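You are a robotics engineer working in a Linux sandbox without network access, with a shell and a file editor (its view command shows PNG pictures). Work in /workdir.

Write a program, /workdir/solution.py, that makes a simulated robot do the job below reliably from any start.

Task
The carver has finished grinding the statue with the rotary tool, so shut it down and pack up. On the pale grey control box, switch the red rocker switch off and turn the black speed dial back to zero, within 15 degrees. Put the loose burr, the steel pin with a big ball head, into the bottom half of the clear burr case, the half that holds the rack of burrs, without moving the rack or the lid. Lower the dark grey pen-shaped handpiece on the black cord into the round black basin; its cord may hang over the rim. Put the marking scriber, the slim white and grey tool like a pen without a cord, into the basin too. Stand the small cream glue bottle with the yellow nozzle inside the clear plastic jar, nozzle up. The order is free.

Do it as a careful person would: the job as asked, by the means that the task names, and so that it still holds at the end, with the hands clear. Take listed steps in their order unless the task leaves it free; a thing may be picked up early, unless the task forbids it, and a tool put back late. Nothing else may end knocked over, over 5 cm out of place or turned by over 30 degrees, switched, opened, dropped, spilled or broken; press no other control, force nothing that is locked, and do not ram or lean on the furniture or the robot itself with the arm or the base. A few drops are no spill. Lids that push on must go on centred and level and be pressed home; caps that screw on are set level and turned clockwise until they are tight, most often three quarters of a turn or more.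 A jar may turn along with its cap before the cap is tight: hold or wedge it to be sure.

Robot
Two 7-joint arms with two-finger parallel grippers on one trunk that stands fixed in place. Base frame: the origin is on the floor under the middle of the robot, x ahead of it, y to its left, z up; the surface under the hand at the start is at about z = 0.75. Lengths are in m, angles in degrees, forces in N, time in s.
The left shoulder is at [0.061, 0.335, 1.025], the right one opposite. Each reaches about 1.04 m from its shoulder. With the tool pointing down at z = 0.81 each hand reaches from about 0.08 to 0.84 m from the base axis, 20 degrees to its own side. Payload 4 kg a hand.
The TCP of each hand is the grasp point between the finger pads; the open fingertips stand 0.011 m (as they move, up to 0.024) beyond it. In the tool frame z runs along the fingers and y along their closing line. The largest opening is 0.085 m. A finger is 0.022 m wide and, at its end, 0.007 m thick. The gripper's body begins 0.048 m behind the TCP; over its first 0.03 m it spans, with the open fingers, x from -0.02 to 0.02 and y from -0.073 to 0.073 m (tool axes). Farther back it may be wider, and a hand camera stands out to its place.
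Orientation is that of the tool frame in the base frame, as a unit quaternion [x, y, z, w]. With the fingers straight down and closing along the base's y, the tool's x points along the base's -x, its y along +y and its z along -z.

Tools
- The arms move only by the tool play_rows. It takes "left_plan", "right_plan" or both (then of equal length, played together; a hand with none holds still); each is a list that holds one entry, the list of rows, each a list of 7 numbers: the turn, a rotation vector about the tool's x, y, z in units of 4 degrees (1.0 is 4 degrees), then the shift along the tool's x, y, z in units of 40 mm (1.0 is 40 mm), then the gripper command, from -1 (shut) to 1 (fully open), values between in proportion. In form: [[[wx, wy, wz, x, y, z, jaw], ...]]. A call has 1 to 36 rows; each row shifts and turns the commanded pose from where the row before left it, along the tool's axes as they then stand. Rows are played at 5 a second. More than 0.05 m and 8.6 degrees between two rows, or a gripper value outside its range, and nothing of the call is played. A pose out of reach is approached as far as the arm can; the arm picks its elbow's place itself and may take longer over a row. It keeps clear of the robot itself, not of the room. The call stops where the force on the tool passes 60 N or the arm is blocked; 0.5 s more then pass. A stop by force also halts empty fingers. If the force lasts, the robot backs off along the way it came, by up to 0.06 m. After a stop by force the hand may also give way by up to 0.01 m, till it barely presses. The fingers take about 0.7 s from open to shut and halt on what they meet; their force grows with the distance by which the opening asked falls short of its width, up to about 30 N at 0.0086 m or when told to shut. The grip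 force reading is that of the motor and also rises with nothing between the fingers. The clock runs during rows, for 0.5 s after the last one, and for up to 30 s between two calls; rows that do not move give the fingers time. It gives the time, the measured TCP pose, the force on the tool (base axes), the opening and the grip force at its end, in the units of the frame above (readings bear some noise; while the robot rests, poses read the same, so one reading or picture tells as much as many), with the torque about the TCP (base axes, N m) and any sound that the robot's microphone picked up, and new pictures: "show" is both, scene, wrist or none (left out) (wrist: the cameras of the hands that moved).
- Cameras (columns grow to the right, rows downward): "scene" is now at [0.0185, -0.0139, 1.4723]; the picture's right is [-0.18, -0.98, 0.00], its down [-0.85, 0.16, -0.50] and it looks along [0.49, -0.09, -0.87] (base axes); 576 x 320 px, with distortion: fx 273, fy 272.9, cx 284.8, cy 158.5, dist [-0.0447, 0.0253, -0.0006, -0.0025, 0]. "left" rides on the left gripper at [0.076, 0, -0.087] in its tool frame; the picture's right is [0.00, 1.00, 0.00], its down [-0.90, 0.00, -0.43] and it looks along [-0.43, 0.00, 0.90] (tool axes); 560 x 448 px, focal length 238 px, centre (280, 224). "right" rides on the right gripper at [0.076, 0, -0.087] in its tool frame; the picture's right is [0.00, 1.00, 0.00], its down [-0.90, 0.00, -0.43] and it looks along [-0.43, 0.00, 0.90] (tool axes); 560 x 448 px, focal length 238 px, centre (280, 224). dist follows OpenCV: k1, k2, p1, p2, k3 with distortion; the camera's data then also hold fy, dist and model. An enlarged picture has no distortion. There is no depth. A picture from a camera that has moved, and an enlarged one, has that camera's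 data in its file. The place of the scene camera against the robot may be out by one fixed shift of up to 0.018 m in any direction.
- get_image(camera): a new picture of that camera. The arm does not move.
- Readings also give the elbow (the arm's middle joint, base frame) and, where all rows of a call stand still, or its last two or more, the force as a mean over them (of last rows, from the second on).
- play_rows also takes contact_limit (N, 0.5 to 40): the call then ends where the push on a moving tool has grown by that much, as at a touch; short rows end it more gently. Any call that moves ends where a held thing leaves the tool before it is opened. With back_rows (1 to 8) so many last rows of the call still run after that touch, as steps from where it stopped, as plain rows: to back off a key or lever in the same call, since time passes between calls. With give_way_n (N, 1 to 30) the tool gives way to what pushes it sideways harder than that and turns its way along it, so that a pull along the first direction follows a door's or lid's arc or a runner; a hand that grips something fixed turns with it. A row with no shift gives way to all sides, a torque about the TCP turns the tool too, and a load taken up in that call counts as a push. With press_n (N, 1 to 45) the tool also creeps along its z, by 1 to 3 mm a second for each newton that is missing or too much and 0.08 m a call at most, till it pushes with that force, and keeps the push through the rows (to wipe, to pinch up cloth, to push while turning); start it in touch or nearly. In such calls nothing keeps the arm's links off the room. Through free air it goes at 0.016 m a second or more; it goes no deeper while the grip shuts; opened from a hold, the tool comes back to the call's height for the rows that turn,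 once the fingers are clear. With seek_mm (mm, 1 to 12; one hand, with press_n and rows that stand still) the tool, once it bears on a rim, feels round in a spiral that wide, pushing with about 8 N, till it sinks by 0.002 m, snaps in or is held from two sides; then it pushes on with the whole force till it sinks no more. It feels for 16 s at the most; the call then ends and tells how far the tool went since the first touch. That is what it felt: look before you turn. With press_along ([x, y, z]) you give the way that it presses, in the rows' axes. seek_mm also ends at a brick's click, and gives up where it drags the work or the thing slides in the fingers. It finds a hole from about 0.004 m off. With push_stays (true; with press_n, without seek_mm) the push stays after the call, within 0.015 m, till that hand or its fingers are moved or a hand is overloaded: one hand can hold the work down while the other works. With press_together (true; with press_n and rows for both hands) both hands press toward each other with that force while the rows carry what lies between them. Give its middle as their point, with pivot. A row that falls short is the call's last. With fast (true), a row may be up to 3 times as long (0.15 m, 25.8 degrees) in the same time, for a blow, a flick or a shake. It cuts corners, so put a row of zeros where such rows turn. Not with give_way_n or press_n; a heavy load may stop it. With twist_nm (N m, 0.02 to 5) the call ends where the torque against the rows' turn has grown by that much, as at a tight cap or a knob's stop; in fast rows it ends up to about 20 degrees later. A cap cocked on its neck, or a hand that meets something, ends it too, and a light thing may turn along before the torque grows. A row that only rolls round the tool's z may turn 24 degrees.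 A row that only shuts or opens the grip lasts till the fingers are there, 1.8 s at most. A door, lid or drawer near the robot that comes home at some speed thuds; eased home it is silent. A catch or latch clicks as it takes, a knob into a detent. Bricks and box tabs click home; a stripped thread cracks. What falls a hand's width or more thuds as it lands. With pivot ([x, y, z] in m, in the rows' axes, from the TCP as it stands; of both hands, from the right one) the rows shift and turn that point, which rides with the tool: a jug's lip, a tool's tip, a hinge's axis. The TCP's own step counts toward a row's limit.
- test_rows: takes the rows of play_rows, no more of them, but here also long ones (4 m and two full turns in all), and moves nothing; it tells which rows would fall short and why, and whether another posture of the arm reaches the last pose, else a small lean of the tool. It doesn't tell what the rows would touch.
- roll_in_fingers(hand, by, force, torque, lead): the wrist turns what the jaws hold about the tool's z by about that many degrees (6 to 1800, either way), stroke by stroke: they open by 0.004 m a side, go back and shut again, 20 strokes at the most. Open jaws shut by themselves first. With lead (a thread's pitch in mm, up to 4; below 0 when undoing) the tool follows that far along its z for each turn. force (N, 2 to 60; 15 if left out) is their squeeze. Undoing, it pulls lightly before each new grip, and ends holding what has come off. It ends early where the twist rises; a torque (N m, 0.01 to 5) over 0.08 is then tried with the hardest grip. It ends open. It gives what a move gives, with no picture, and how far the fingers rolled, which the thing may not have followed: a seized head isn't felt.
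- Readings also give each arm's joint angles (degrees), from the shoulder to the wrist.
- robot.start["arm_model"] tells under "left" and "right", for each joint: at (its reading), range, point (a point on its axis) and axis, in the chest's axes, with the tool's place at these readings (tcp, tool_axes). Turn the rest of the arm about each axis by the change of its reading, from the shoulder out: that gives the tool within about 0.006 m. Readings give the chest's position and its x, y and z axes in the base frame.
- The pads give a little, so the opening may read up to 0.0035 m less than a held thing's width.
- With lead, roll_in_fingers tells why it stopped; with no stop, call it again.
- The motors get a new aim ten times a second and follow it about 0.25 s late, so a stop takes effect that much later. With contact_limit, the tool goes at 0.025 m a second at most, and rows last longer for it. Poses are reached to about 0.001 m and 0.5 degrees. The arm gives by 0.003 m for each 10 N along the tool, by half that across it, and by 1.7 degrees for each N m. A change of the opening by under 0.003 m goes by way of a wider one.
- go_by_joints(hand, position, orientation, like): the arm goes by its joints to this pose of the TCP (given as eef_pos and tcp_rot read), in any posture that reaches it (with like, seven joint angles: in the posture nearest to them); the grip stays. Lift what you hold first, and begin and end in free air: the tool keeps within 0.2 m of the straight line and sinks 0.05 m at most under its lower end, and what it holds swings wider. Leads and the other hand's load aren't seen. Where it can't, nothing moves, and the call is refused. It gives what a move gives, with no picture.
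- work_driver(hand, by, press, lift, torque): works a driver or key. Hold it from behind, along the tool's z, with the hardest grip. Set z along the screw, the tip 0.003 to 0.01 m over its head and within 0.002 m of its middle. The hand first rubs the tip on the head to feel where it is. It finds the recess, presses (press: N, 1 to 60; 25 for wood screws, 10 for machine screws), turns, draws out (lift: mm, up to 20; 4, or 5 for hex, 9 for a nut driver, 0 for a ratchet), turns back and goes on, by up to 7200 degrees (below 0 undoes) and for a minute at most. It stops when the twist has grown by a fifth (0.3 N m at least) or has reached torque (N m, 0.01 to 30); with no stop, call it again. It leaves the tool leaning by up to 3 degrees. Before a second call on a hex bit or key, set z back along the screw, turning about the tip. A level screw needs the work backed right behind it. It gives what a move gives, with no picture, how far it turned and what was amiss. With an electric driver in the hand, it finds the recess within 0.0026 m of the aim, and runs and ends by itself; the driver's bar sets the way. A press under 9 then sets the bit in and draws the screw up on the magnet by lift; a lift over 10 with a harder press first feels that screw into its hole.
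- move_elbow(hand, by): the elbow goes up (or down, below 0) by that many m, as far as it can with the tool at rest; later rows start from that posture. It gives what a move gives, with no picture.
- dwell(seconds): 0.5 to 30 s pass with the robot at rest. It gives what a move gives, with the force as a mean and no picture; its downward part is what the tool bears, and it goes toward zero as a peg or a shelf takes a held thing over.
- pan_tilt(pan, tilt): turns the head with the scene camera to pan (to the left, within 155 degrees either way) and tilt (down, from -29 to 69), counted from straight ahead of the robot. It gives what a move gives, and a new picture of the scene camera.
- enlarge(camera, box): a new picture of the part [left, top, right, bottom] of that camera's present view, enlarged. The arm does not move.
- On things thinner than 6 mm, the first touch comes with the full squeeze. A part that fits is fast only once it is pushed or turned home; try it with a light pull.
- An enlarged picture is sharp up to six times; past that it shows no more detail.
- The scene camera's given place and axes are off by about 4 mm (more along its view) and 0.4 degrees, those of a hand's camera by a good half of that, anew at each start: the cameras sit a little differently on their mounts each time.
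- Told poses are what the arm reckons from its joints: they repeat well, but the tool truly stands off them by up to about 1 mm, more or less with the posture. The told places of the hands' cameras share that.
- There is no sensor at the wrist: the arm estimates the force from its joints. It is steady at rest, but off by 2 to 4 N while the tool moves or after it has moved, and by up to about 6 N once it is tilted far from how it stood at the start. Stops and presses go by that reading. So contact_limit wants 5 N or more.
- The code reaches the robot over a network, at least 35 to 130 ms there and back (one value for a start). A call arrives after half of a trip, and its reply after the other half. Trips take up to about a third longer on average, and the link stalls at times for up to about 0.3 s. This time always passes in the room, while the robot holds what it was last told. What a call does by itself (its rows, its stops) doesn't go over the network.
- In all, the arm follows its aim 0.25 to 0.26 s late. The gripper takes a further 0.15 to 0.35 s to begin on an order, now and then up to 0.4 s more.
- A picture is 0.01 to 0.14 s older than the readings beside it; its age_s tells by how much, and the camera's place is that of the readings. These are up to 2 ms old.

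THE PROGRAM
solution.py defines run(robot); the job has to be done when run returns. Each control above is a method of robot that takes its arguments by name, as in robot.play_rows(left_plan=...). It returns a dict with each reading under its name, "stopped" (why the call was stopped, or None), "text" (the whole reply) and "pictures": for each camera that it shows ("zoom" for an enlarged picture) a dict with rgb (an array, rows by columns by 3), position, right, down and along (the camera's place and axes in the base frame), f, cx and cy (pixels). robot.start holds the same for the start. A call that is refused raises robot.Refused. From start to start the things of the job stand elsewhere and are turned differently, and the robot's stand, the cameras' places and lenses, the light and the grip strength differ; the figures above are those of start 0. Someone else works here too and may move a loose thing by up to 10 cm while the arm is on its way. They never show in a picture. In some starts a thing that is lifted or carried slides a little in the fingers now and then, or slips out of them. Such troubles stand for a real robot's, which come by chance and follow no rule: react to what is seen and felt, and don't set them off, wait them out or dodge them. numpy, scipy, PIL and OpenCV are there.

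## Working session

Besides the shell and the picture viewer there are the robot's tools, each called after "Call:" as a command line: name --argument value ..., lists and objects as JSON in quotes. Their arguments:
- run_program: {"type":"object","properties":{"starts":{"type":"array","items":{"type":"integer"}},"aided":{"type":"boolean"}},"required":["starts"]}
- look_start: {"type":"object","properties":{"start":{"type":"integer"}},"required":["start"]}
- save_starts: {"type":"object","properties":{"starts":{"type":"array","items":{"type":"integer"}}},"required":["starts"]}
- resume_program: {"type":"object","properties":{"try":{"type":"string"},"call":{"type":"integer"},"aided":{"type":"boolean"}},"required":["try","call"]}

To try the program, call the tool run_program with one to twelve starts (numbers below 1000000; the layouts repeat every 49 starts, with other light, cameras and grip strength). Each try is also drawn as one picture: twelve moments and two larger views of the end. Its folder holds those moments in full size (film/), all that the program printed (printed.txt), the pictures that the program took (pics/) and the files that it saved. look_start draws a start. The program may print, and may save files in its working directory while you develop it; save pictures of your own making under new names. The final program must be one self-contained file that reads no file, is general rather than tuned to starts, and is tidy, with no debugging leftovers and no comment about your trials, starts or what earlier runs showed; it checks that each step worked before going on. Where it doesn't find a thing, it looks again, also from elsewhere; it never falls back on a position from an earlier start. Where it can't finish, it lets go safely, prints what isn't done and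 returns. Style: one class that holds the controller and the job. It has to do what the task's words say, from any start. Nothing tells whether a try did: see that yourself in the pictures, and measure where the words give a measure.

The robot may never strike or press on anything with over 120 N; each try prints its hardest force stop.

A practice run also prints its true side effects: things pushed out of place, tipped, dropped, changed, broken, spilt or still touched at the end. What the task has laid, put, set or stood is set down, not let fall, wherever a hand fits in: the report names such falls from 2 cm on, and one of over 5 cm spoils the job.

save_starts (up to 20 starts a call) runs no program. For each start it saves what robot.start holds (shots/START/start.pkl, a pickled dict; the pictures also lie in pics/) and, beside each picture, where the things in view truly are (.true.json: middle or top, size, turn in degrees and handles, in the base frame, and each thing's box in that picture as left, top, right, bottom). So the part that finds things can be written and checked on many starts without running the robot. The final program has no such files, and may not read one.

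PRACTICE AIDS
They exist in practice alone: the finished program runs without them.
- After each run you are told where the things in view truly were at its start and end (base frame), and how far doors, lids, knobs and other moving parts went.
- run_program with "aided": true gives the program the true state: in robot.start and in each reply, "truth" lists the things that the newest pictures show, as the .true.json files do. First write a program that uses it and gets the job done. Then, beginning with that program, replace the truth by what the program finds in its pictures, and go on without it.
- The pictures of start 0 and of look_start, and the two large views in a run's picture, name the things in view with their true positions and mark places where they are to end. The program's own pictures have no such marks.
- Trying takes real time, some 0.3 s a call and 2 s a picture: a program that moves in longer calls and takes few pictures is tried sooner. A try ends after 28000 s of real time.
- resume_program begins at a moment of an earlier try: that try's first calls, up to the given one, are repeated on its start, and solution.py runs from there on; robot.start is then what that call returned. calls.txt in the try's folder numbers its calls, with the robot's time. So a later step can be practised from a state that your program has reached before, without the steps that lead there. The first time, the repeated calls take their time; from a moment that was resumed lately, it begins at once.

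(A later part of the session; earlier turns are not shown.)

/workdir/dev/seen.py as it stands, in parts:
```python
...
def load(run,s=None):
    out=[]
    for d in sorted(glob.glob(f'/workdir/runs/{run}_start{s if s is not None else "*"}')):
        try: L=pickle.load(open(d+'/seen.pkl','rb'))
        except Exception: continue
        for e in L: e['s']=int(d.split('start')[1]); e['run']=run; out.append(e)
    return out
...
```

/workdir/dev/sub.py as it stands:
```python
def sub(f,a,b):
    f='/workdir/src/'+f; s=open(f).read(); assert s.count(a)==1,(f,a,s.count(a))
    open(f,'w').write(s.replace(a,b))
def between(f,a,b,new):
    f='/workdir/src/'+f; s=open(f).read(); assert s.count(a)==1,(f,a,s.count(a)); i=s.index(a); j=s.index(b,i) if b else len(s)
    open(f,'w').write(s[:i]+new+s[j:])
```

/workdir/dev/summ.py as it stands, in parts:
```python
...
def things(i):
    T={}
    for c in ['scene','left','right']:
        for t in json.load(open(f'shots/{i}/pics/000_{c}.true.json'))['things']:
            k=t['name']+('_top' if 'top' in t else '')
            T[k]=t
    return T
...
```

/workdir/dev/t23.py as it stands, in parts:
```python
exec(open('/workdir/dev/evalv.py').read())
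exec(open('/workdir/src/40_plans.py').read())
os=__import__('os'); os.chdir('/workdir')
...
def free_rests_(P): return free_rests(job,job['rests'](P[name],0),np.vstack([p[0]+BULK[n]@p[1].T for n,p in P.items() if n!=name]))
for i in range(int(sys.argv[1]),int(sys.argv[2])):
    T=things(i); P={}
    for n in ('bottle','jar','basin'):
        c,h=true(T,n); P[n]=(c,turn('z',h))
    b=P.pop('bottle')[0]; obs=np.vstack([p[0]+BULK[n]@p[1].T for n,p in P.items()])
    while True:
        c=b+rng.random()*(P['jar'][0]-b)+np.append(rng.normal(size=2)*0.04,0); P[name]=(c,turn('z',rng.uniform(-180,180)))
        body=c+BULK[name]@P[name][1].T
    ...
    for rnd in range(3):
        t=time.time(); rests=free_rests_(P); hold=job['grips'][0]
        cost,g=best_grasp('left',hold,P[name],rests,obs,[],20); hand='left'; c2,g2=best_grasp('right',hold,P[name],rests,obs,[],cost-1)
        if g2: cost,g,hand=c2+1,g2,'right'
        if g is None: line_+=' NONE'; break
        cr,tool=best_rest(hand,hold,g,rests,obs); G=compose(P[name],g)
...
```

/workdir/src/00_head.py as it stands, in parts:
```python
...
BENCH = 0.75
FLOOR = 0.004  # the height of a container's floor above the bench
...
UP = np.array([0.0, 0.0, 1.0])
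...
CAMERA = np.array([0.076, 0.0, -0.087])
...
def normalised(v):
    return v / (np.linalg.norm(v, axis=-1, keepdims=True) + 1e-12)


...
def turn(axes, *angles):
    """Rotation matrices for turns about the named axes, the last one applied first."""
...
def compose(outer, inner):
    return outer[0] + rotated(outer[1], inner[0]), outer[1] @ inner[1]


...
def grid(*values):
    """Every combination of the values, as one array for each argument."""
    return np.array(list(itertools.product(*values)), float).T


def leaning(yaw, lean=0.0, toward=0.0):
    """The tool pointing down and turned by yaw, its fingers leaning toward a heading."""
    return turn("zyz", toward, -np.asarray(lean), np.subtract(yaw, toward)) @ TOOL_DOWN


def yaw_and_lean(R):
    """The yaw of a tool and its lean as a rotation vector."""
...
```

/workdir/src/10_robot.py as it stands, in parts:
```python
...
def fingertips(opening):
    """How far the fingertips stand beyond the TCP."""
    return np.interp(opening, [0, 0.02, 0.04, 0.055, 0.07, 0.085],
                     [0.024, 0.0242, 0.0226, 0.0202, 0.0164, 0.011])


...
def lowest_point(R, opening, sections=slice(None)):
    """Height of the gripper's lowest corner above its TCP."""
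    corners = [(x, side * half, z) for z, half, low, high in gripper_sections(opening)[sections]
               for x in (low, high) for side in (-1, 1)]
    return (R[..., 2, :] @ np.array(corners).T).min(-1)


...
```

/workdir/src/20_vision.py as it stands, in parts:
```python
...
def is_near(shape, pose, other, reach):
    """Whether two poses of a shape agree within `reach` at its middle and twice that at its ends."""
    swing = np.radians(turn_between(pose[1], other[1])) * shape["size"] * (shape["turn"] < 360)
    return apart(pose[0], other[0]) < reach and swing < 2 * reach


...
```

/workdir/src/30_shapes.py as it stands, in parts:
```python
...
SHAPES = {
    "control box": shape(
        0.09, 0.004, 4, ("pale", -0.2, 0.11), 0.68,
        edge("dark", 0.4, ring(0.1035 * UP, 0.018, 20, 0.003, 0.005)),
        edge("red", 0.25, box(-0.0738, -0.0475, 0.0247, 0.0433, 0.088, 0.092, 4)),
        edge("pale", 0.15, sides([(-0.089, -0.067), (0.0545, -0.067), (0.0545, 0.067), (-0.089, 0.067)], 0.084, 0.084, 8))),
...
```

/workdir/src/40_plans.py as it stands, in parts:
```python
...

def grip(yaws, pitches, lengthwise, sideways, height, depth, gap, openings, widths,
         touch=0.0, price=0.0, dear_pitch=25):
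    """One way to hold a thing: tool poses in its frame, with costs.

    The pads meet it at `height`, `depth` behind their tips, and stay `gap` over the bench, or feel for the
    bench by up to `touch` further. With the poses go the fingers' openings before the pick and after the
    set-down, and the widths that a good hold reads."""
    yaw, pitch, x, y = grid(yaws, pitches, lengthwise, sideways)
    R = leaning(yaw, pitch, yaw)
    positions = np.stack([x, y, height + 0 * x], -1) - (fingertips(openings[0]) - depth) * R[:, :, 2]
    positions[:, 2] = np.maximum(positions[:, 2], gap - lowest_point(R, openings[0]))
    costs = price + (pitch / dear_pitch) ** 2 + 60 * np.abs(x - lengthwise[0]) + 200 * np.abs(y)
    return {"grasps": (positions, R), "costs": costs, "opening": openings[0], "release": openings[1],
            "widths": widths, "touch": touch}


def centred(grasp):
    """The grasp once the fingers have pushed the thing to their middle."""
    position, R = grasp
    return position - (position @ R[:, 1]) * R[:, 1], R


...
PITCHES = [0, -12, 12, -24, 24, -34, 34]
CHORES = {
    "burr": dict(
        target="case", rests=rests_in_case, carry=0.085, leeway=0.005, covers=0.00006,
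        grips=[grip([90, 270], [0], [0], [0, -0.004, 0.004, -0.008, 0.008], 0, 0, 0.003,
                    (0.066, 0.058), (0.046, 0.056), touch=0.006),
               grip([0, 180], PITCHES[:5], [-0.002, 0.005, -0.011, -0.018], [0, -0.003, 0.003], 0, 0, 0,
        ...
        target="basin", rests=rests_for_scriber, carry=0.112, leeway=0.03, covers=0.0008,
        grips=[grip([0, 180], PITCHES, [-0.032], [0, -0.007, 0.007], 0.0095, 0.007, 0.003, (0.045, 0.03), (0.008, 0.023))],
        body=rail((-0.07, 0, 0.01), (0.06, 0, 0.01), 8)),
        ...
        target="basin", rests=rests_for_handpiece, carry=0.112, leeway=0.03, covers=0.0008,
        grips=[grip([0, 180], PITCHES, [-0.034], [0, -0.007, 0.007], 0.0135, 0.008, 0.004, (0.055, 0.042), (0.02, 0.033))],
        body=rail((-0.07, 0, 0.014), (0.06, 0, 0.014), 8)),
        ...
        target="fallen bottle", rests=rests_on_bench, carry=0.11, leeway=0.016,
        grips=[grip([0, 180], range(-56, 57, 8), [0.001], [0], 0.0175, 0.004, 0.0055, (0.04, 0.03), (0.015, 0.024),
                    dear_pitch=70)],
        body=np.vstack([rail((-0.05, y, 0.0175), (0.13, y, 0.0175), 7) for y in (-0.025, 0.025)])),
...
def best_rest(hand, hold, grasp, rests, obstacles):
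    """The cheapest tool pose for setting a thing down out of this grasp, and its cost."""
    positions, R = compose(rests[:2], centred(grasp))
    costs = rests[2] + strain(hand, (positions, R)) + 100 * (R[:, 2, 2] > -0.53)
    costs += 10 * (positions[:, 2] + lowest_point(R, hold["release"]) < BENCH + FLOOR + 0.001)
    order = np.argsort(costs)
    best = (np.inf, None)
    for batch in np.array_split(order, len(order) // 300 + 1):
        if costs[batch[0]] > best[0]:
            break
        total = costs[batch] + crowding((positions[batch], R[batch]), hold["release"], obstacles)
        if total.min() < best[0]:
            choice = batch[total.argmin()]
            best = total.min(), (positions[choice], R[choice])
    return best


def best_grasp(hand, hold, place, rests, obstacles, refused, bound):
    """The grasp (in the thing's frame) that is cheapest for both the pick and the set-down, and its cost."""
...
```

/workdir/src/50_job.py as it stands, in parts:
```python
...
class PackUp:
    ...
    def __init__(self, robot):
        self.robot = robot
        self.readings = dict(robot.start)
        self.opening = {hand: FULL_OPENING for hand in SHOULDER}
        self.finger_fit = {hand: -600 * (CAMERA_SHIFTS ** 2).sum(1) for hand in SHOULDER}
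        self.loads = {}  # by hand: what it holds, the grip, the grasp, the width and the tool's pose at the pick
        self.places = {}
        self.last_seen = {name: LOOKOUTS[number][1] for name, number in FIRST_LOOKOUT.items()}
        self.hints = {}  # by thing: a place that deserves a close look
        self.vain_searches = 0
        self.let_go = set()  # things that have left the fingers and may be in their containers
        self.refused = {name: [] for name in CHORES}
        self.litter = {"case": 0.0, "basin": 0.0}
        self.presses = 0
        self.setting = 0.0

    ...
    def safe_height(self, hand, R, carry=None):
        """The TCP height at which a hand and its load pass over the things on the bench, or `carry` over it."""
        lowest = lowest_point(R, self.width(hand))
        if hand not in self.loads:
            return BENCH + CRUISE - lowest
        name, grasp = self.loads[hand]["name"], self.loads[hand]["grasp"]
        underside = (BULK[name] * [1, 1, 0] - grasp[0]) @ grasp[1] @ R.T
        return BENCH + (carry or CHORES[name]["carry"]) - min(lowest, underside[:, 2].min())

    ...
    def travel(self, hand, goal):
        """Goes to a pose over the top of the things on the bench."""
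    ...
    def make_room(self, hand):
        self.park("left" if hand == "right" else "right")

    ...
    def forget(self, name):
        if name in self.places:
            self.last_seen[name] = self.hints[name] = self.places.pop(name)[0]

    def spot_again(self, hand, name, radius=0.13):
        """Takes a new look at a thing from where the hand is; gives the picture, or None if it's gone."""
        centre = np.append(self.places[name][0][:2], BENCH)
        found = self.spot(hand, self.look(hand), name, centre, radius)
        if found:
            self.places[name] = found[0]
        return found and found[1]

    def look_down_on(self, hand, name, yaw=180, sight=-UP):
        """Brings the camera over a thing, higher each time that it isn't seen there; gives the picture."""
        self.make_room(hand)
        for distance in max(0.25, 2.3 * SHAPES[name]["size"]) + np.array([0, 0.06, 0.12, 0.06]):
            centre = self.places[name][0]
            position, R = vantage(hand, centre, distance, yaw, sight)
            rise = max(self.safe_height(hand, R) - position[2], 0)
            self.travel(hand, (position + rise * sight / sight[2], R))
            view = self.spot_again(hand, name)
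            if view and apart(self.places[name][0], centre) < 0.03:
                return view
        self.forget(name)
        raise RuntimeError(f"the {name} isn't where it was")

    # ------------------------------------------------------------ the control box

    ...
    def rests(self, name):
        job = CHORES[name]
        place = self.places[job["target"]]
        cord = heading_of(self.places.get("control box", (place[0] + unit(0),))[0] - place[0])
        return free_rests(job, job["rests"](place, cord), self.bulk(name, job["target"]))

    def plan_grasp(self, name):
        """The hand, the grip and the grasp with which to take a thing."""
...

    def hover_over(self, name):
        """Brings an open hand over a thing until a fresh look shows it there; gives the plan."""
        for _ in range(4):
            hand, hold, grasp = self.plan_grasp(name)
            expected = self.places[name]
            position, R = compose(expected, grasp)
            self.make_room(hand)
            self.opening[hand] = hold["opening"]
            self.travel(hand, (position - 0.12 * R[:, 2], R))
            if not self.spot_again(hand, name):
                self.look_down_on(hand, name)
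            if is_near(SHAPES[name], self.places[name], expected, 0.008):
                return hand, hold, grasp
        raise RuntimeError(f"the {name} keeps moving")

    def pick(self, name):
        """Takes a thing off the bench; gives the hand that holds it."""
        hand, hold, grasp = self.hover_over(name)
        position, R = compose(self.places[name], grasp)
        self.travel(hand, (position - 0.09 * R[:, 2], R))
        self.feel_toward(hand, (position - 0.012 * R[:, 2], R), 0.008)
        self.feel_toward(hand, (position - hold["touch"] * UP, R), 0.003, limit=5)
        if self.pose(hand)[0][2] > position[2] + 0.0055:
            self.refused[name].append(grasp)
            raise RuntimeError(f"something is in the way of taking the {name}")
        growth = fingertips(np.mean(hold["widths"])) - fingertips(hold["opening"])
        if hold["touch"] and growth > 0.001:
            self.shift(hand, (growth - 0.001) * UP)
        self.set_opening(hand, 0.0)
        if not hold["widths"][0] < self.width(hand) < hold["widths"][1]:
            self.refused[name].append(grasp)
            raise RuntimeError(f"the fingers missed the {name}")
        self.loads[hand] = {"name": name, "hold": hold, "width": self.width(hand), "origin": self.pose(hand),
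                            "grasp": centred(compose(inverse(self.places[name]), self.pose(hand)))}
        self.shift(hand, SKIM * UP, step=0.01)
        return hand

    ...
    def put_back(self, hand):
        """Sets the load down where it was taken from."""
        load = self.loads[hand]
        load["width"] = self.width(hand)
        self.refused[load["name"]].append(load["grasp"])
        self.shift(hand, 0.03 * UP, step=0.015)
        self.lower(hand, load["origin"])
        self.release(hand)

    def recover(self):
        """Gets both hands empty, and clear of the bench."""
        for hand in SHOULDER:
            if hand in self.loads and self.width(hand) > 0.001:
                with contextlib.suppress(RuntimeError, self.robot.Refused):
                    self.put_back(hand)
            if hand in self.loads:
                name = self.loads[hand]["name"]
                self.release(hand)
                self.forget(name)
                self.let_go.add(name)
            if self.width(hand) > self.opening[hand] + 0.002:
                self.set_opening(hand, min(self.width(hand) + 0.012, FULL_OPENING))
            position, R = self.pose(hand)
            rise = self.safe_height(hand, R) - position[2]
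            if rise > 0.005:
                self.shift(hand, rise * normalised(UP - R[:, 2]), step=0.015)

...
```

```bash
cd /workdir/dev; python3 - <<'E'
from sub import *
between('40_plans.py','def grip(','def centred','''def grip(yaws, pitches, lengthwise, sideways, height, depth, gap, openings, widths,
         rolls=(0,), touch=0.0, price=0.0, dear_pitch=25):
    """One way to hold a thing: tool poses in its frame, with costs.

    The pads meet it at `height`, `depth` behind their tips, and stay `gap` over the bench, or feel for the
    bench by up to `touch` further. With the poses go the fingers' openings before the pick and after the
    set-down, and the widths that a good hold reads."""
    yaw, pitch, roll, x, y = grid(yaws, pitches, rolls, lengthwise, sideways)
    R = turn("x", roll) @ leaning(yaw, pitch, yaw)
    positions = np.stack([x, y, height + 0 * x], -1) - (fingertips(openings[0]) - depth) * R[:, :, 2]
    positions[:, 2] = np.maximum(positions[:, 2], gap - lowest_point(R, openings[0]))
    costs = price + (pitch / dear_pitch) ** 2 + (roll / 15) ** 2 + 60 * np.abs(x - lengthwise[0]) + 200 * np.abs(y)
    return {"grasps": (positions, R), "costs": costs, "opening": openings[0], "release": openings[1],
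            "widths": widths, "touch": touch}


''')
sub('40_plans.py','''0.0175, 0.004, 0.0055, (0.04, 0.03), (0.015, 0.024),
                    dear_pitch=70)]''','''0.0175, 0.004, 0.003, (0.034, 0.028), (0.015, 0.024),
                    rolls=[0, -15, 15, -30, 30], dear_pitch=70)]''')
sub('40_plans.py','''< BENCH + FLOOR + 0.001)''','''< min(BENCH + FLOOR, rests[0][:, 2].min()) + 0.001)''')
sub('40_plans.py','''grips=[grip([0, 180], PITCHES, [-0.032], [0, -0.007, 0.007], 0.0095, 0.007, 0.003, (0.045, 0.03), (0.008, 0.023))],''',
'''grips=[grip([0, 180], PITCHES, [-0.032, -0.06, 0.01, 0.04], [0, -0.007, 0.007], 0.0095, 0.007, 0.003,
                    (0.045, 0.03), (0.008, 0.023))],''')
sub('40_plans.py','''grips=[grip([0, 180], PITCHES, [-0.034], [0, -0.007, 0.007], 0.0135, 0.008, 0.004, (0.055, 0.042), (0.02, 0.033))],''',
'''grips=[grip([0, 180], PITCHES, [-0.034, -0.058, 0.004, 0.035], [0, -0.007, 0.007], 0.0135, 0.008, 0.004,
                    (0.055, 0.042), (0.017, 0.033))],''')
between('50_job.py','    def hover_over','    def pick','''    def hover_over(self, name):
        """Brings an open hand over a thing until a fresh look shows it there; gives the plan."""
        for _ in range(4):
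            hand, hold, grasp = self.plan_grasp(name)
            self.trying = name, grasp
            expected = self.places[name]
            position, R = compose(expected, grasp)
            self.make_room(hand)
            self.opening[hand] = hold["opening"]
            self.travel(hand, (position - 0.12 * R[:, 2], R))
            looks_down = (R @ normalised(0.14 * UP - CAMERA))[2] < -0.6
            if not (looks_down and self.spot_again(hand, name)):
                self.look_down_on(hand, name, yaw_and_lean(R)[0])
            if is_near(SHAPES[name], self.places[name], expected, 0.008):
                return hand, hold, grasp
        raise RuntimeError(f"the {name} keeps moving")

''')
sub('50_job.py','''            self.refused[name].append(grasp)
            raise RuntimeError(f"something is in the way of taking''','''            raise RuntimeError(f"something is in the way of taking''')
sub('50_job.py','''            self.refused[name].append(grasp)
            raise RuntimeError(f"the fingers missed the {name}''','''            raise RuntimeError(f"the fingers missed the {name}''')
sub('50_job.py','''        self.refused[load["name"]].append(load["grasp"])
''','')
sub('50_job.py','''        self.refused = {name: [] for name in CHORES}
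''','''        self.trying = None  # the thing and the grasp of the pick that is under way
        self.refused = {name: [] for name in CHORES}  # grasps that have failed on a thing as it lies
''')
sub('50_job.py','''            if hand not in self.loads:
                return
        raise''','''            if hand not in self.loads:
                self.trying, self.refused[name] = None, []
                return
        raise''')
sub('50_job.py','''        """Gets both hands empty, and clear of the bench."""
''','''        """Gets both hands empty and clear of the bench, and notes a grasp that has failed."""
        if self.trying:
            name, grasp = self.trying
            self.refused[name].append(grasp)
            self.trying = None
''')
sub('50_job.py','''                self.forget(name)
                self.let_go.add(name)
''','''                self.forget(name)
                self.let_go.add(name)
                self.refused[name] = []
''')
s=open('t23.py').read().replace("    T=things(i); P={}\n","    T=things(i); P={}\n    if 'plastic jar' not in T: continue\n").replace("c=b+rng.random()*(P['jar'][0]-b)","c=b+rng.uniform(.2,1.3)*(P['jar'][0]-b)")
open('t23.py','w').write(s)
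E
python3 t23.py 0 49 > /tmp/o.txt; awk '{n=gsub(/\|/,"|"); print n, $NF}' /tmp/o.txt | sort | uniq -c;  grep -v 'UP' /tmp/o.txt| sed 's/ sp0\.[0-9]*//g' | cut -c1-230; for n in scriber handpiece bottle; do python3 t8.py $n | awk '{print $6}' | sort -n | sed -n '1p;25p;$p' | tr '\n' ' '; done
```

```text
      3 0 NONE
      2 1 UP0
     13 1 UP10
     21 1 UP18
      8 2 UP10
      1 2 UP18
18 (0.46,0.26) h180 dj0.06 NONE
22 (0.34,0.37) h-81 dj0.06 NONE
47 (0.35,0.36) h-76 dj0.06 NONE
0.1 0.2 0.2 0.5 0.8 1.1  0.0 1.9 
```

```bash
cd /workdir/dev; python3 - <<'E'
from sub import *
sub('40_plans.py','''rolls=[0, -15, 15, -30, 30], dear_pitch=70)]''','''rolls=[0, -15, 15, -30, 30], dear_pitch=70),
               grip([0, 180], range(-40, 41, 10), [-0.036, -0.048], [0], 0.0175, 0.008, 0.003, (0.05, 0.046), (0.029, 0.04),
                    rolls=[0, -15, 15], price=3, dear_pitch=70)]''')
s=open('t23.py').read()
i=s.index("        t=time.time(); rests"); j=s.index("        if g is None")
s=s[:i]+'''        rests=free_rests_(P); cost,g=20,None
        for h_ in job['grips']:
            for hd in ('left','right'):
                c2,g2=best_grasp(hd,h_,P[name],rests,obs,[],cost-(hd=='right'))
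                if g2: cost,g,hand,hold=c2+(hd=='right'),g2,hd,h_
'''+s[j:]
open('t23.py','w').write(s)
E
time python3 t23.py 0 49 > /tmp/o.txt; awk '{n=gsub(/\|/,"|"); print n, $NF}' /tmp/o.txt | sort | uniq -c;  grep '^18\|^22\|^47' /tmp/o.txt| sed 's/ sp0\.[0-9]*//g' | cut -c1-200
echo "_drop_harness({'scriber': (0.05, 0.42), 'handpiece': (0.05, 0.55), 'burr': (0.01, 0.15), 'bottle': (0.08, 0.3)}, ['burr','scriber','handpiece','bottle'])" > d_all.py; cd ..; dev/build.sh dev dev/drops.py dev/d_all.py
```

```text
      2 1 UP0
     13 1 UP10
     22 1 UP18
      8 2 UP10
      3 2 UP18
18 (0.46,0.26) h180 dj0.06 | l9.7 y180 l30 s0.0 w(0.66,0.26) -> y90 l30 s0.0 w(0.30,0.15) lay h90 | l2.4 y-90 l56 s0.0 w(0.30,0.62) -> y-120 l16 s0.2 w(0.32,0.30) UP18
22 (0.34,0.37) h-81 dj0.06 | l9.0 y-81 l30 s0.0 w(0.31,0.57) -> y90 l30 s0.2 w(0.28,0.21) lay h90 | l2.2 y-90 l56 s0.0 w(0.28,0.68) -> y165 l24 s0.5 w(0.29,0.53) UP10
47 (0.35,0.36) h-76 dj0.06 | l10.1 y-76 l20 s0.0 w(0.31,0.52) -> y105 l20 s0.0 w(0.32,0.21) lay h105 | l2.6 y-75 l56 s0.0 w(0.20,0.63) -> y-105 l16 s0.2 w(0.31,0.37) UP18
1364 lines
real	0m14.124s
user	0m11.852s
sys	0m2.464s
```

Call:
run_program --starts '[0,4,15,40,45,52,55,61]'

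```text
start 0: the program ran to its end; ended at 389 s after 234 calls; force stops 0; side effects: glue bottle is still touched; handpiece was dropped, not set down; scriber was dropped, not set down; rotary handpiece was let fall 8 cm into its place; marking scriber was let fall 11 cm into its place; picture: runs/015_start0/film.png
truly, at the start (base frame, m): power switch middle [0.739, -0.316, 0.842], turned to 14.0 degrees (shut -14.0, open 14.0); speed dial middle [0.799, -0.35, 0.853], turned to 150.0 degrees (shut 0.0, open 270.0); round burr middle [0.386, -0.39, 0.753], turned -90.0 degrees; burr case top [0.3, -0.291, 0.754], turned -4.0 degrees; rotary handpiece middle [0.676, 0.231, 0.763], turned 126.0 degrees; black rubber basin top [0.34, -0.01, 0.754], turned -90.0 degrees; marking scriber middle [0.506, 0.213, 0.759], turned 98.0 degrees; glue bottle middle [0.233, 0.228, 0.799], turned -176.0 degrees; plastic jar top [0.4, 0.27, 0.753], turned -90.0 degrees; plastic jar middle [0.4, 0.27, 0.797], turned -90.0 degrees; black rubber basin middle [0.34, -0.01, 0.786], turned -90.0 degrees; burr case lid middle [0.295, -0.368, 0.753], turned to 180.0 degrees (shut 0.0, open 180.0); collet ring middle [0.676, 0.231, 0.763], turned to -0.0 degrees (shut 0.0, open 60.0); drum burr middle [0.308, -0.3, 0.781], turned -4.0 degrees; flame burr middle [0.331, -0.302, 0.781], turned -4.0 degrees; cone burr middle [0.268, -0.297, 0.781], turned -4.0 degrees
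truly, at the end (base frame, m): power switch middle [0.739, -0.316, 0.842], turned to 14.0 degrees (shut -14.0, open 14.0); speed dial middle [0.799, -0.35, 0.853], turned to 150.0 degrees (shut 0.0, open 270.0); round burr middle [0.295, -0.292, 0.757], turned -109.0 degrees; burr case top [0.3, -0.291, 0.754], turned -4.0 degrees; rotary handpiece middle [0.428, 0.027, 0.831], turned -108.0 degrees; black rubber basin top [0.341, -0.011, 0.754], turned -89.0 degrees; marking scriber middle [0.289, 0.007, 0.796], turned 175.0 degrees; glue bottle middle [0.082, 0.185, 0.757], turned -125.0 degrees; plastic jar top [0.4, 0.27, 0.753], turned -90.0 degrees; plastic jar middle [0.4, 0.27, 0.797], turned -90.0 degrees; burr case lid middle [0.295, -0.368, 0.753], turned to 180.0 degrees (shut 0.0, open 180.0); large whetstone middle [0.58, -0.58, 0.764], turned -10.0 degrees; whetstone soaking trough middle [0.56, -0.675, 0.777], turned 0.0 degrees; ball burr middle [0.343, -0.303, 0.779], turned -4.0 degrees; flame burr middle [0.331, -0.302, 0.781], turned -4.0 degrees; needle burr middle [0.349, -0.303, 0.781], turned -4.0 degrees
truly, parts that move: power switch turns from -14 (shut) to 14 (open) degrees: 14 at the start, 14 to 14 on the way, 14 at the end; speed dial turns from 0 (shut) to 270 (open) degrees: 150 at the start, 150 to 150 on the way, 150 at the end; burr case lid turns from 0 (shut) to 180 (open) degrees: 180 at the start, 180 to 180 on the way, 180 at the end; collet ring turns from 0 (shut) to 60 (open) degrees: -0 at the start, -0 to 0.5 on the way, 0.5 at the end; burr rack turns from 0 (shut) to 75 (open) degrees: 72.1 at the start, 72.1 to 72.1 on the way, 72.1 at the end; direction switch slides from 0 (shut) to 16 (open) mm: 0 at the start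, 0 to 0 on the way, 0 at the end
Mishap: the burr has slipped.
burr True
Mishap: the scriber has slipped.
scriber True
Mishap: the handpiece has slipped.
Mishap: the handpiece can't be found.
Mishap: the handpiece can't be found.
handpiece False
Mishap: the bottle has slipped.
Mishap: the bottle can't be found.
Mishap: the bottle can't be found.
bottle False

start 4: the program ran to its end; ended at 279 s after 163 calls; force stops 0; side effects: none; picture: runs/015_start4/film.png
truly, at the start (base frame, m): power switch middle [0.739, -0.266, 0.842], turned to 14.0 degrees (shut -14.0, open 14.0); speed dial middle [0.799, -0.3, 0.853], turned to 150.0 degrees (shut 0.0, open 270.0); round burr middle [0.386, -0.34, 0.753], turned -90.0 degrees; burr case top [0.224, -0.191, 0.754], turned -85.0 degrees; rotary handpiece middle [0.676, 0.281, 0.763], turned 126.0 degrees; black rubber basin top [0.34, 0.04, 0.754], turned -90.0 degrees; marking scriber middle [0.506, 0.263, 0.759], turned 98.0 degrees; glue bottle middle [0.313, 0.232, 0.799], turned 26.0 degrees; plastic jar top [0.4, 0.32, 0.753], turned -90.0 degrees; plastic jar middle [0.4, 0.32, 0.797], turned -90.0 degrees; black rubber basin middle [0.34, 0.04, 0.786], turned -90.0 degrees; whetstone soaking trough middle [0.56, -0.625, 0.777], turned 0.0 degrees; large whetstone middle [0.58, -0.53, 0.764], turned -10.0 degrees; collet ring middle [0.676, 0.281, 0.763], turned to -0.0 degrees (shut 0.0, open 60.0)
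truly, at the end (base frame, m): power switch middle [0.739, -0.266, 0.842], turned to 14.0 degrees (shut -14.0, open 14.0); speed dial middle [0.799, -0.3, 0.853], turned to 150.0 degrees (shut 0.0, open 270.0); round burr middle [0.22, -0.194, 0.757], turned -152.0 degrees; burr case top [0.224, -0.191, 0.754], turned -85.0 degrees; rotary handpiece middle [0.337, 0.048, 0.785], turned -92.0 degrees; black rubber basin top [0.341, 0.039, 0.754], turned -89.0 degrees; marking scriber middle [0.342, 0.01, 0.763], turned -179.0 degrees; glue bottle middle [0.454, 0.323, 0.803], turned 65.0 degrees; plastic jar top [0.441, 0.324, 0.753], turned -91.0 degrees; plastic jar middle [0.441, 0.324, 0.797], turned -91.0 degrees; whetstone soaking trough middle [0.56, -0.625, 0.777], turned 0.0 degrees; large whetstone middle [0.58, -0.53, 0.764], turned -10.0 degrees; rough prop block middle [0.689, 0.486, 0.772], turned -149.0 degrees; rough prop block middle [0.659, 0.649, 0.772], turned -143.0 degrees
truly, parts that move: power switch turns from -14 (shut) to 14 (open) degrees: 14 at the start, 14 to 14 on the way, 14 at the end; speed dial turns from 0 (shut) to 270 (open) degrees: 150 at the start, 150 to 150 on the way, 150 at the end; collet ring turns from 0 (shut) to 60 (open) degrees: -0 at the start, -0 to -0 on the way, 0 at the end; burr rack turns from 0 (shut) to 75 (open) degrees: 72.1 at the start, 72.1 to 72.1 on the way, 72.1 at the end; burr case lid turns from 0 (shut) to 180 (open) degrees: 180 at the start, 180 to 180 on the way, 180 at the end
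Mishap: the burr has slipped.
burr True
Mishap: the scriber has slipped.
scriber True
Mishap: the handpiece has slipped.
handpiece True
Mishap: the bottle has slipped.
bottle True

start 15: the program ran to its end; ended at 344 s after 204 calls; force stops 0; side effects: glue jar tipped; glue jar was pushed out of place; scriber was dropped, not set down; marking scriber was let fall 11 cm into its place; picture: runs/015_start15/film.png
truly, at the start (base frame, m): power switch middle [0.739, -0.266, 0.842], turned to 14.0 degrees (shut -14.0, open 14.0); speed dial middle [0.799, -0.3, 0.853], turned to 150.0 degrees (shut 0.0, open 270.0); round burr middle [0.386, -0.34, 0.753], turned -90.0 degrees; burr case top [0.25, -0.269, 0.754], turned 27.0 degrees; rotary handpiece middle [0.676, 0.281, 0.763], turned 126.0 degrees; black rubber basin top [0.34, 0.04, 0.754], turned -90.0 degrees; marking scriber middle [0.506, 0.263, 0.759], turned 98.0 degrees; glue bottle middle [0.299, 0.288, 0.799], turned -44.0 degrees; plastic jar top [0.4, 0.32, 0.753], turned -90.0 degrees; plastic jar middle [0.4, 0.32, 0.797], turned -90.0 degrees; black rubber basin middle [0.34, 0.04, 0.786], turned -90.0 degrees; drum burr middle [0.262, -0.273, 0.781], turned 27.0 degrees; handpiece cord middle [0.609, -0.079, 0.753]; handpiece rest middle [0.56, -0.3, 0.765], turned -90.0 degrees; drum burr middle [0.237, -0.287, 0.777], turned 27.0 degrees; burr rack middle [0.257, -0.282, 0.765], turned to 72.1 degrees (shut 0.0, open 75.0)
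truly, at the end (base frame, m): power switch middle [0.739, -0.266, 0.842], turned to 14.0 degrees (shut -14.0, open 14.0); speed dial middle [0.799, -0.3, 0.853], turned to 150.0 degrees (shut 0.0, open 270.0); round burr middle [0.247, -0.27, 0.757], turned 99.0 degrees; burr case top [0.25, -0.269, 0.754], turned 27.0 degrees; rotary handpiece middle [0.338, 0.041, 0.786], turned -94.0 degrees; black rubber basin top [0.34, 0.04, 0.754], turned -90.0 degrees; marking scriber middle [0.288, 0.064, 0.796], turned 178.0 degrees; glue bottle middle [0.296, 0.289, 0.799], turned -42.0 degrees; plastic jar top [0.403, 0.321, 0.785], turned -73.0 degrees; plastic jar middle [0.362, 0.307, 0.786], turned -73.0 degrees; whetstone soaking trough middle [0.56, -0.625, 0.777], turned 0.0 degrees; large whetstone middle [0.58, -0.53, 0.764], turned -10.0 degrees; burr case lid middle [0.285, -0.338, 0.753], turned to 180.0 degrees (shut 0.0, open 180.0); drum burr middle [0.21, -0.299, 0.781], turned 27.0 degrees; cone burr middle [0.226, -0.291, 0.781], turned 27.0 degrees; ball burr middle [0.216, -0.297, 0.778], turned 27.0 degrees
truly, parts that move: power switch turns from -14 (shut) to 14 (open) degrees: 14 at the start, 14 to 14 on the way, 14 at the end; speed dial turns from 0 (shut) to 270 (open) degrees: 150 at the start, 150 to 150 on the way, 150 at the end; burr rack turns from 0 (shut) to 75 (open) degrees: 72.1 at the start, 72.1 to 72.1 on the way, 72.1 at the end; burr case lid turns from 0 (shut) to 180 (open) degrees: 180 at the start, 180 to 180 on the way, 180 at the end; collet ring turns from 0 (shut) to 60 (open) degrees: -0 at the start, -0 to -0 on the way, -0 at the end; direction switch slides from 0 (shut) to 16 (open) mm: 0 at the start, 0 to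 0 on the way, 0 at the end
Mishap: the burr has slipped.
burr True
Mishap: the scriber has slipped.
scriber True
Mishap: the handpiece has slipped.
handpiece True
Mishap: the bottle has slipped.
Mishap: the jar isn't where it was.
Mishap: the jar can't be found.
Mishap: the jar can't be found.
bottle False

start 40: the program ran to its end; ended at 469 s after 240 calls; force stops 0; side effects: scriber was dropped, not set down; marking scriber was let fall 10 cm into its place; picture: runs/015_start40/film.png
truly, at the start (base frame, m): speed dial middle [0.899, -0.3, 0.853], turned to 150.0 degrees (shut 0.0, open 270.0); round burr middle [0.486, -0.34, 0.753], turned -90.0 degrees; burr case top [0.332, -0.216, 0.754], turned 77.0 degrees; rotary handpiece middle [0.776, 0.281, 0.763], turned 126.0 degrees; black rubber basin top [0.44, 0.04, 0.754], turned -90.0 degrees; marking scriber middle [0.606, 0.263, 0.759], turned 98.0 degrees; glue bottle middle [0.32, 0.34, 0.799], turned -82.0 degrees; plastic jar top [0.5, 0.32, 0.753], turned -90.0 degrees; plastic jar middle [0.5, 0.32, 0.797], turned -90.0 degrees; whetstone soaking trough middle [0.66, -0.625, 0.777], turned 0.0 degrees; black rubber basin middle [0.44, 0.04, 0.786], turned -90.0 degrees; large whetstone middle [0.68, -0.53, 0.764], turned -10.0 degrees
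truly, at the end (base frame, m): speed dial middle [0.899, -0.3, 0.853], turned to 150.0 degrees (shut 0.0, open 270.0); burr case top [0.332, -0.216, 0.754], turned 77.0 degrees; rotary handpiece middle [0.437, 0.04, 0.785], turned -95.0 degrees; black rubber basin top [0.44, 0.04, 0.754], turned -90.0 degrees; marking scriber middle [0.361, 0.07, 0.808], turned 167.0 degrees; glue bottle middle [0.501, 0.32, 0.803], turned 26.0 degrees; plastic jar top [0.5, 0.32, 0.753], turned -90.0 degrees; plastic jar middle [0.5, 0.32, 0.797], turned -90.0 degrees; drum burr middle [0.33, -0.266, 0.781], turned 77.0 degrees; ball burr middle [0.332, -0.26, 0.778], turned 77.0 degrees; cone burr middle [0.333, -0.249, 0.781], turned 77.0 degrees; needle burr middle [0.333, -0.255, 0.778], turned 77.0 degrees; whetstone soaking trough middle [0.66, -0.625, 0.777], turned 0.0 degrees; flame burr middle [0.336, -0.243, 0.777], turned 77.0 degrees; drum burr middle [0.337, -0.238, 0.777], turned 77.0 degrees; ball burr middle [0.339, -0.232, 0.776], turned 77.0 degrees
truly, parts that move: speed dial turns from 0 (shut) to 270 (open) degrees: 150 at the start, 150 to 150 on the way, 150 at the end; burr rack turns from 0 (shut) to 75 (open) degrees: 72.1 at the start, 72.1 to 72.1 on the way, 72.1 at the end; burr case lid turns from 0 (shut) to 180 (open) degrees: 180 at the start, 180 to 180 on the way, 180 at the end; collet ring turns from 0 (shut) to 60 (open) degrees: -0 at the start, -0 to -0 on the way, 0 at the end; power switch turns from -14 (shut) to 14 (open) degrees: 14 at the start, 14 to 14 on the way, 14 at the end; direction switch slides from 0 (shut) to 16 (open) mm: 0 at the start, 0 to 0 on the way, 0 at the end
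Mishap: the burr has slipped.
burr True
Mishap: the scriber has slipped.
Mishap: the scriber can't be found.
Mishap: the scriber can't be found.
scriber False
Mishap: the handpiece has slipped.
handpiece True
Mishap: the bottle has slipped.
bottle True

start 45: the program ran to its end; ended at 259 s after 122 calls; force stops 0; side effects: handpiece was dropped, not set down; scriber was dropped, not set down; rotary handpiece was let fall 11 cm into its place; marking scriber was let fall 11 cm into its place; picture: runs/015_start45/film.png
truly, at the start (base frame, m): power switch middle [0.739, -0.266, 0.842], turned to 14.0 degrees (shut -14.0, open 14.0); speed dial middle [0.799, -0.3, 0.853], turned to 150.0 degrees (shut 0.0, open 270.0); round burr middle [0.386, -0.34, 0.753], turned -90.0 degrees; burr case top [0.241, -0.194, 0.754], turned 108.0 degrees; rotary handpiece middle [0.676, 0.281, 0.763], turned 126.0 degrees; black rubber basin top [0.34, 0.04, 0.754], turned -90.0 degrees; marking scriber middle [0.506, 0.263, 0.759], turned 98.0 degrees; glue bottle middle [0.308, 0.335, 0.799], turned -135.0 degrees; plastic jar top [0.4, 0.32, 0.753], turned -90.0 degrees; plastic jar middle [0.4, 0.32, 0.797], turned -90.0 degrees; collet ring middle [0.676, 0.281, 0.763], turned to -0.0 degrees (shut 0.0, open 60.0); black rubber basin middle [0.34, 0.04, 0.786], turned -90.0 degrees; rough prop block middle [0.689, 0.486, 0.772], turned -149.0 degrees; whetstone soaking trough middle [0.56, -0.625, 0.777], turned 0.0 degrees; large whetstone middle [0.58, -0.53, 0.764], turned -10.0 degrees; small lead plug middle [0.755, 0.081, 0.753], turned 82.0 degrees
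truly, at the end (base frame, m): power switch middle [0.739, -0.266, 0.842], turned to 14.0 degrees (shut -14.0, open 14.0); speed dial middle [0.799, -0.3, 0.853], turned to 150.0 degrees (shut 0.0, open 270.0); round burr middle [0.24, -0.185, 0.757], turned -151.0 degrees; burr case top [0.241, -0.194, 0.754], turned 108.0 degrees; rotary handpiece middle [0.384, 0.061, 0.786], turned -140.0 degrees; black rubber basin top [0.34, 0.039, 0.754], turned -90.0 degrees; marking scriber middle [0.261, 0.063, 0.807], turned 165.0 degrees; glue bottle middle [0.393, 0.333, 0.803], turned -119.0 degrees; plastic jar top [0.399, 0.322, 0.753], turned -91.0 degrees; plastic jar middle [0.399, 0.322, 0.797], turned -91.0 degrees; whetstone soaking trough middle [0.56, -0.625, 0.777], turned 0.0 degrees; large whetstone middle [0.58, -0.53, 0.764], turned -10.0 degrees; drum burr middle [0.264, -0.239, 0.781], turned 108.0 degrees; rough prop block middle [0.689, 0.486, 0.772], turned -149.0 degrees; rough prop block middle [0.659, 0.649, 0.772], turned -143.0 degrees
truly, parts that move: power switch turns from -14 (shut) to 14 (open) degrees: 14 at the start, 14 to 14 on the way, 14 at the end; speed dial turns from 0 (shut) to 270 (open) degrees: 150 at the start, 150 to 150 on the way, 150 at the end; collet ring turns from 0 (shut) to 60 (open) degrees: -0 at the start, -0 to -0 on the way, 0 at the end; burr rack turns from 0 (shut) to 75 (open) degrees: 72.1 at the start, 72.1 to 72.1 on the way, 72.1 at the end; burr case lid turns from 0 (shut) to 180 (open) degrees: 180 at the start, 180 to 180 on the way, 180 at the end; direction switch slides from 0 (shut) to 16 (open) mm: 0 at the start, 0 to 0 on the way, 0 at the end
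Mishap: the burr has slipped.
burr True
Mishap: the scriber has slipped.
scriber True
Mishap: the handpiece has slipped.
handpiece True
Mishap: the bottle has slipped.
bottle True

start 52: the program ran to its end; ended at 401 s after 237 calls; force stops 0; side effects: none; picture: runs/015_start52/film.png
truly, at the start (base frame, m): power switch middle [0.789, -0.266, 0.842], turned to 14.0 degrees (shut -14.0, open 14.0); speed dial middle [0.849, -0.3, 0.853], turned to 150.0 degrees (shut 0.0, open 270.0); round burr middle [0.436, -0.34, 0.753], turned -90.0 degrees; burr case top [0.402, -0.208, 0.754], turned -76.0 degrees; rotary handpiece middle [0.726, 0.281, 0.763], turned 126.0 degrees; black rubber basin top [0.39, 0.04, 0.754], turned -90.0 degrees; marking scriber middle [0.556, 0.263, 0.759], turned 98.0 degrees; glue bottle middle [0.278, 0.303, 0.799], turned -50.0 degrees; plastic jar top [0.45, 0.32, 0.753], turned -90.0 degrees; drum burr middle [0.396, -0.218, 0.781], turned -76.0 degrees; flame burr middle [0.401, -0.241, 0.781], turned -76.0 degrees; drum burr middle [0.382, -0.162, 0.781], turned -76.0 degrees; ball burr middle [0.403, -0.252, 0.779], turned -76.0 degrees; drum burr middle [0.387, -0.191, 0.777], turned -76.0 degrees; ball burr middle [0.382, -0.168, 0.778], turned -76.0 degrees; drum burr middle [0.401, -0.247, 0.776], turned -76.0 degrees
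truly, at the end (base frame, m): power switch middle [0.789, -0.266, 0.842], turned to 14.0 degrees (shut -14.0, open 14.0); speed dial middle [0.849, -0.3, 0.853], turned to 150.0 degrees (shut 0.0, open 270.0); round burr middle [0.418, -0.203, 0.757], turned 16.0 degrees; burr case top [0.402, -0.208, 0.754], turned -76.0 degrees; rotary handpiece middle [0.39, 0.018, 0.786], turned -87.0 degrees; black rubber basin top [0.391, 0.039, 0.754], turned -91.0 degrees; marking scriber middle [0.398, 0.068, 0.763], turned 167.0 degrees; glue bottle middle [0.449, 0.322, 0.803], turned -180.0 degrees; plastic jar middle [0.448, 0.321, 0.797], turned -90.0 degrees; whetstone soaking trough middle [0.61, -0.625, 0.777], turned 0.0 degrees; large whetstone middle [0.63, -0.53, 0.764], turned -10.0 degrees; needle burr middle [0.405, -0.258, 0.781], turned -76.0 degrees; ball burr middle [0.403, -0.252, 0.779], turned -76.0 degrees; drum burr middle [0.401, -0.247, 0.776], turned -76.0 degrees; flame burr middle [0.401, -0.241, 0.781], turned -76.0 degrees; ball burr middle [0.395, -0.224, 0.776], turned -76.0 degrees
truly, parts that move: power switch turns from -14 (shut) to 14 (open) degrees: 14 at the start, 14 to 14 on the way, 14 at the end; speed dial turns from 0 (shut) to 270 (open) degrees: 150 at the start, 150 to 150 on the way, 150 at the end; burr rack turns from 0 (shut) to 75 (open) degrees: 72.1 at the start, 72.1 to 72.1 on the way, 72.1 at the end; burr case lid turns from 0 (shut) to 180 (open) degrees: 180 at the start, 180 to 180 on the way, 180 at the end; collet ring turns from 0 (shut) to 60 (open) degrees: -0 at the start, -0 to -0 on the way, 0 at the end
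Mishap: the burr has slipped.
burr True
Mishap: the scriber has slipped.
scriber True
Mishap: the handpiece has slipped.
handpiece True
Mishap: the bottle has slipped.
bottle True

start 55: the program ran to its end; ended at 345 s after 187 calls; force stops 0; side effects: handpiece was dropped, not set down; rotary handpiece was let fall 8 cm into its place; picture: runs/015_start55/film.png
truly, at the start (base frame, m): power switch middle [0.739, -0.316, 0.842], turned to 14.0 degrees (shut -14.0, open 14.0); speed dial middle [0.799, -0.35, 0.853], turned to 150.0 degrees (shut 0.0, open 270.0); round burr middle [0.386, -0.39, 0.753], turned -90.0 degrees; burr case top [0.267, -0.188, 0.754], turned 8.0 degrees; rotary handpiece middle [0.676, 0.231, 0.763], turned 126.0 degrees; black rubber basin top [0.34, -0.01, 0.754], turned -90.0 degrees; marking scriber middle [0.506, 0.213, 0.759], turned 98.0 degrees; glue bottle middle [0.308, 0.414, 0.799], turned 50.0 degrees; plastic jar top [0.4, 0.27, 0.753], turned -90.0 degrees; plastic jar middle [0.4, 0.27, 0.797], turned -90.0 degrees; black rubber basin middle [0.34, -0.01, 0.786], turned -90.0 degrees; collet ring middle [0.676, 0.231, 0.763], turned to -0.0 degrees (shut 0.0, open 60.0); whetstone soaking trough middle [0.56, -0.675, 0.777], turned 0.0 degrees; large whetstone middle [0.58, -0.58, 0.764], turned -10.0 degrees
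truly, at the end (base frame, m): speed dial middle [0.799, -0.35, 0.853], turned to 150.0 degrees (shut 0.0, open 270.0); round burr middle [0.266, -0.168, 0.757], turned 97.0 degrees; burr case top [0.267, -0.188, 0.754], turned 8.0 degrees; rotary handpiece middle [0.351, -0.005, 0.787], turned -82.0 degrees; black rubber basin top [0.341, -0.01, 0.754], turned -90.0 degrees; marking scriber middle [0.342, -0.04, 0.763], turned -180.0 degrees; glue bottle middle [0.398, 0.271, 0.803], turned 61.0 degrees; plastic jar middle [0.4, 0.27, 0.797], turned -90.0 degrees; large whetstone middle [0.58, -0.58, 0.764], turned -10.0 degrees; whetstone soaking trough middle [0.56, -0.675, 0.777], turned 0.0 degrees; handpiece rest middle [0.56, -0.35, 0.765], turned -90.0 degrees; rough prop block middle [0.659, 0.599, 0.772], turned -143.0 degrees; burr case lid middle [0.278, -0.264, 0.753], turned to 180.0 degrees (shut 0.0, open 180.0); rough prop block middle [0.689, 0.436, 0.772], turned -149.0 degrees
truly, parts that move: power switch turns from -14 (shut) to 14 (open) degrees: 14 at the start, 14 to 14 on the way, 14 at the end; speed dial turns from 0 (shut) to 270 (open) degrees: 150 at the start, 150 to 150 on the way, 150 at the end; collet ring turns from 0 (shut) to 60 (open) degrees: -0 at the start, -0 to -0 on the way, 0 at the end; burr case lid turns from 0 (shut) to 180 (open) degrees: 180 at the start, 180 to 180 on the way, 180 at the end; burr rack turns from 0 (shut) to 75 (open) degrees: 72.1 at the start, 72.1 to 72.1 on the way, 72.1 at the end
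Mishap: the burr has slipped.
burr True
Mishap: the scriber has slipped.
scriber True
Mishap: the handpiece has slipped.
handpiece True
Mishap: the bottle has slipped.
bottle True

start 61: the program ran to its end; ended at 406 s after 211 calls; force stops 0; side effects: none; picture: runs/015_start61/film.png
truly, at the start (base frame, m): power switch middle [0.739, -0.266, 0.842], turned to 14.0 degrees (shut -14.0, open 14.0); speed dial middle [0.799, -0.3, 0.853], turned to 150.0 degrees (shut 0.0, open 270.0); round burr middle [0.386, -0.34, 0.753], turned -90.0 degrees; burr case top [0.252, -0.178, 0.754], turned -30.0 degrees; rotary handpiece middle [0.676, 0.281, 0.763], turned 126.0 degrees; black rubber basin top [0.34, 0.04, 0.754], turned -90.0 degrees; marking scriber middle [0.506, 0.263, 0.759], turned 98.0 degrees; glue bottle middle [0.215, 0.281, 0.799], turned 106.0 degrees; plastic jar top [0.4, 0.32, 0.753], turned -90.0 degrees; plastic jar middle [0.4, 0.32, 0.797], turned -90.0 degrees; black rubber basin middle [0.34, 0.04, 0.786], turned -90.0 degrees; whetstone soaking trough middle [0.56, -0.625, 0.777], turned 0.0 degrees; large whetstone middle [0.58, -0.53, 0.764], turned -10.0 degrees; collet ring middle [0.676, 0.281, 0.763], turned to -0.0 degrees (shut 0.0, open 60.0)
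truly, at the end (base frame, m): power switch middle [0.739, -0.266, 0.842], turned to 14.0 degrees (shut -14.0, open 14.0); speed dial middle [0.799, -0.3, 0.853], turned to 150.0 degrees (shut 0.0, open 270.0); burr case top [0.252, -0.178, 0.754], turned -30.0 degrees; rotary handpiece middle [0.34, 0.054, 0.786], turned -97.0 degrees; black rubber basin top [0.341, 0.034, 0.754], turned -95.0 degrees; marking scriber middle [0.344, 0.014, 0.763], turned 0.0 degrees; glue bottle middle [0.402, 0.319, 0.803], turned -170.0 degrees; plastic jar top [0.4, 0.32, 0.753], turned -90.0 degrees; plastic jar middle [0.4, 0.32, 0.797], turned -90.0 degrees; whetstone soaking trough middle [0.56, -0.625, 0.777], turned 0.0 degrees; large whetstone middle [0.58, -0.53, 0.764], turned -10.0 degrees; rough prop block middle [0.689, 0.486, 0.772], turned -149.0 degrees; rough prop block middle [0.659, 0.649, 0.772], turned -143.0 degrees
truly, parts that move: power switch turns from -14 (shut) to 14 (open) degrees: 14 at the start, 14 to 14 on the way, 14 at the end; speed dial turns from 0 (shut) to 270 (open) degrees: 150 at the start, 150 to 150 on the way, 150 at the end; collet ring turns from 0 (shut) to 60 (open) degrees: -0 at the start, -0 to -0 on the way, 0 at the end; burr rack turns from 0 (shut) to 75 (open) degrees: 72.1 at the start, 72.1 to 72.1 on the way, 72.1 at the end; burr case lid turns from 0 (shut) to 180 (open) degrees: 180 at the start, 180 to 180 on the way, 180 at the end
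Mishap: the burr has slipped.
burr True
Mishap: the scriber has slipped.
scriber True
Mishap: the handpiece has slipped.
handpiece True
Mishap: the bottle has slipped.
bottle True
```

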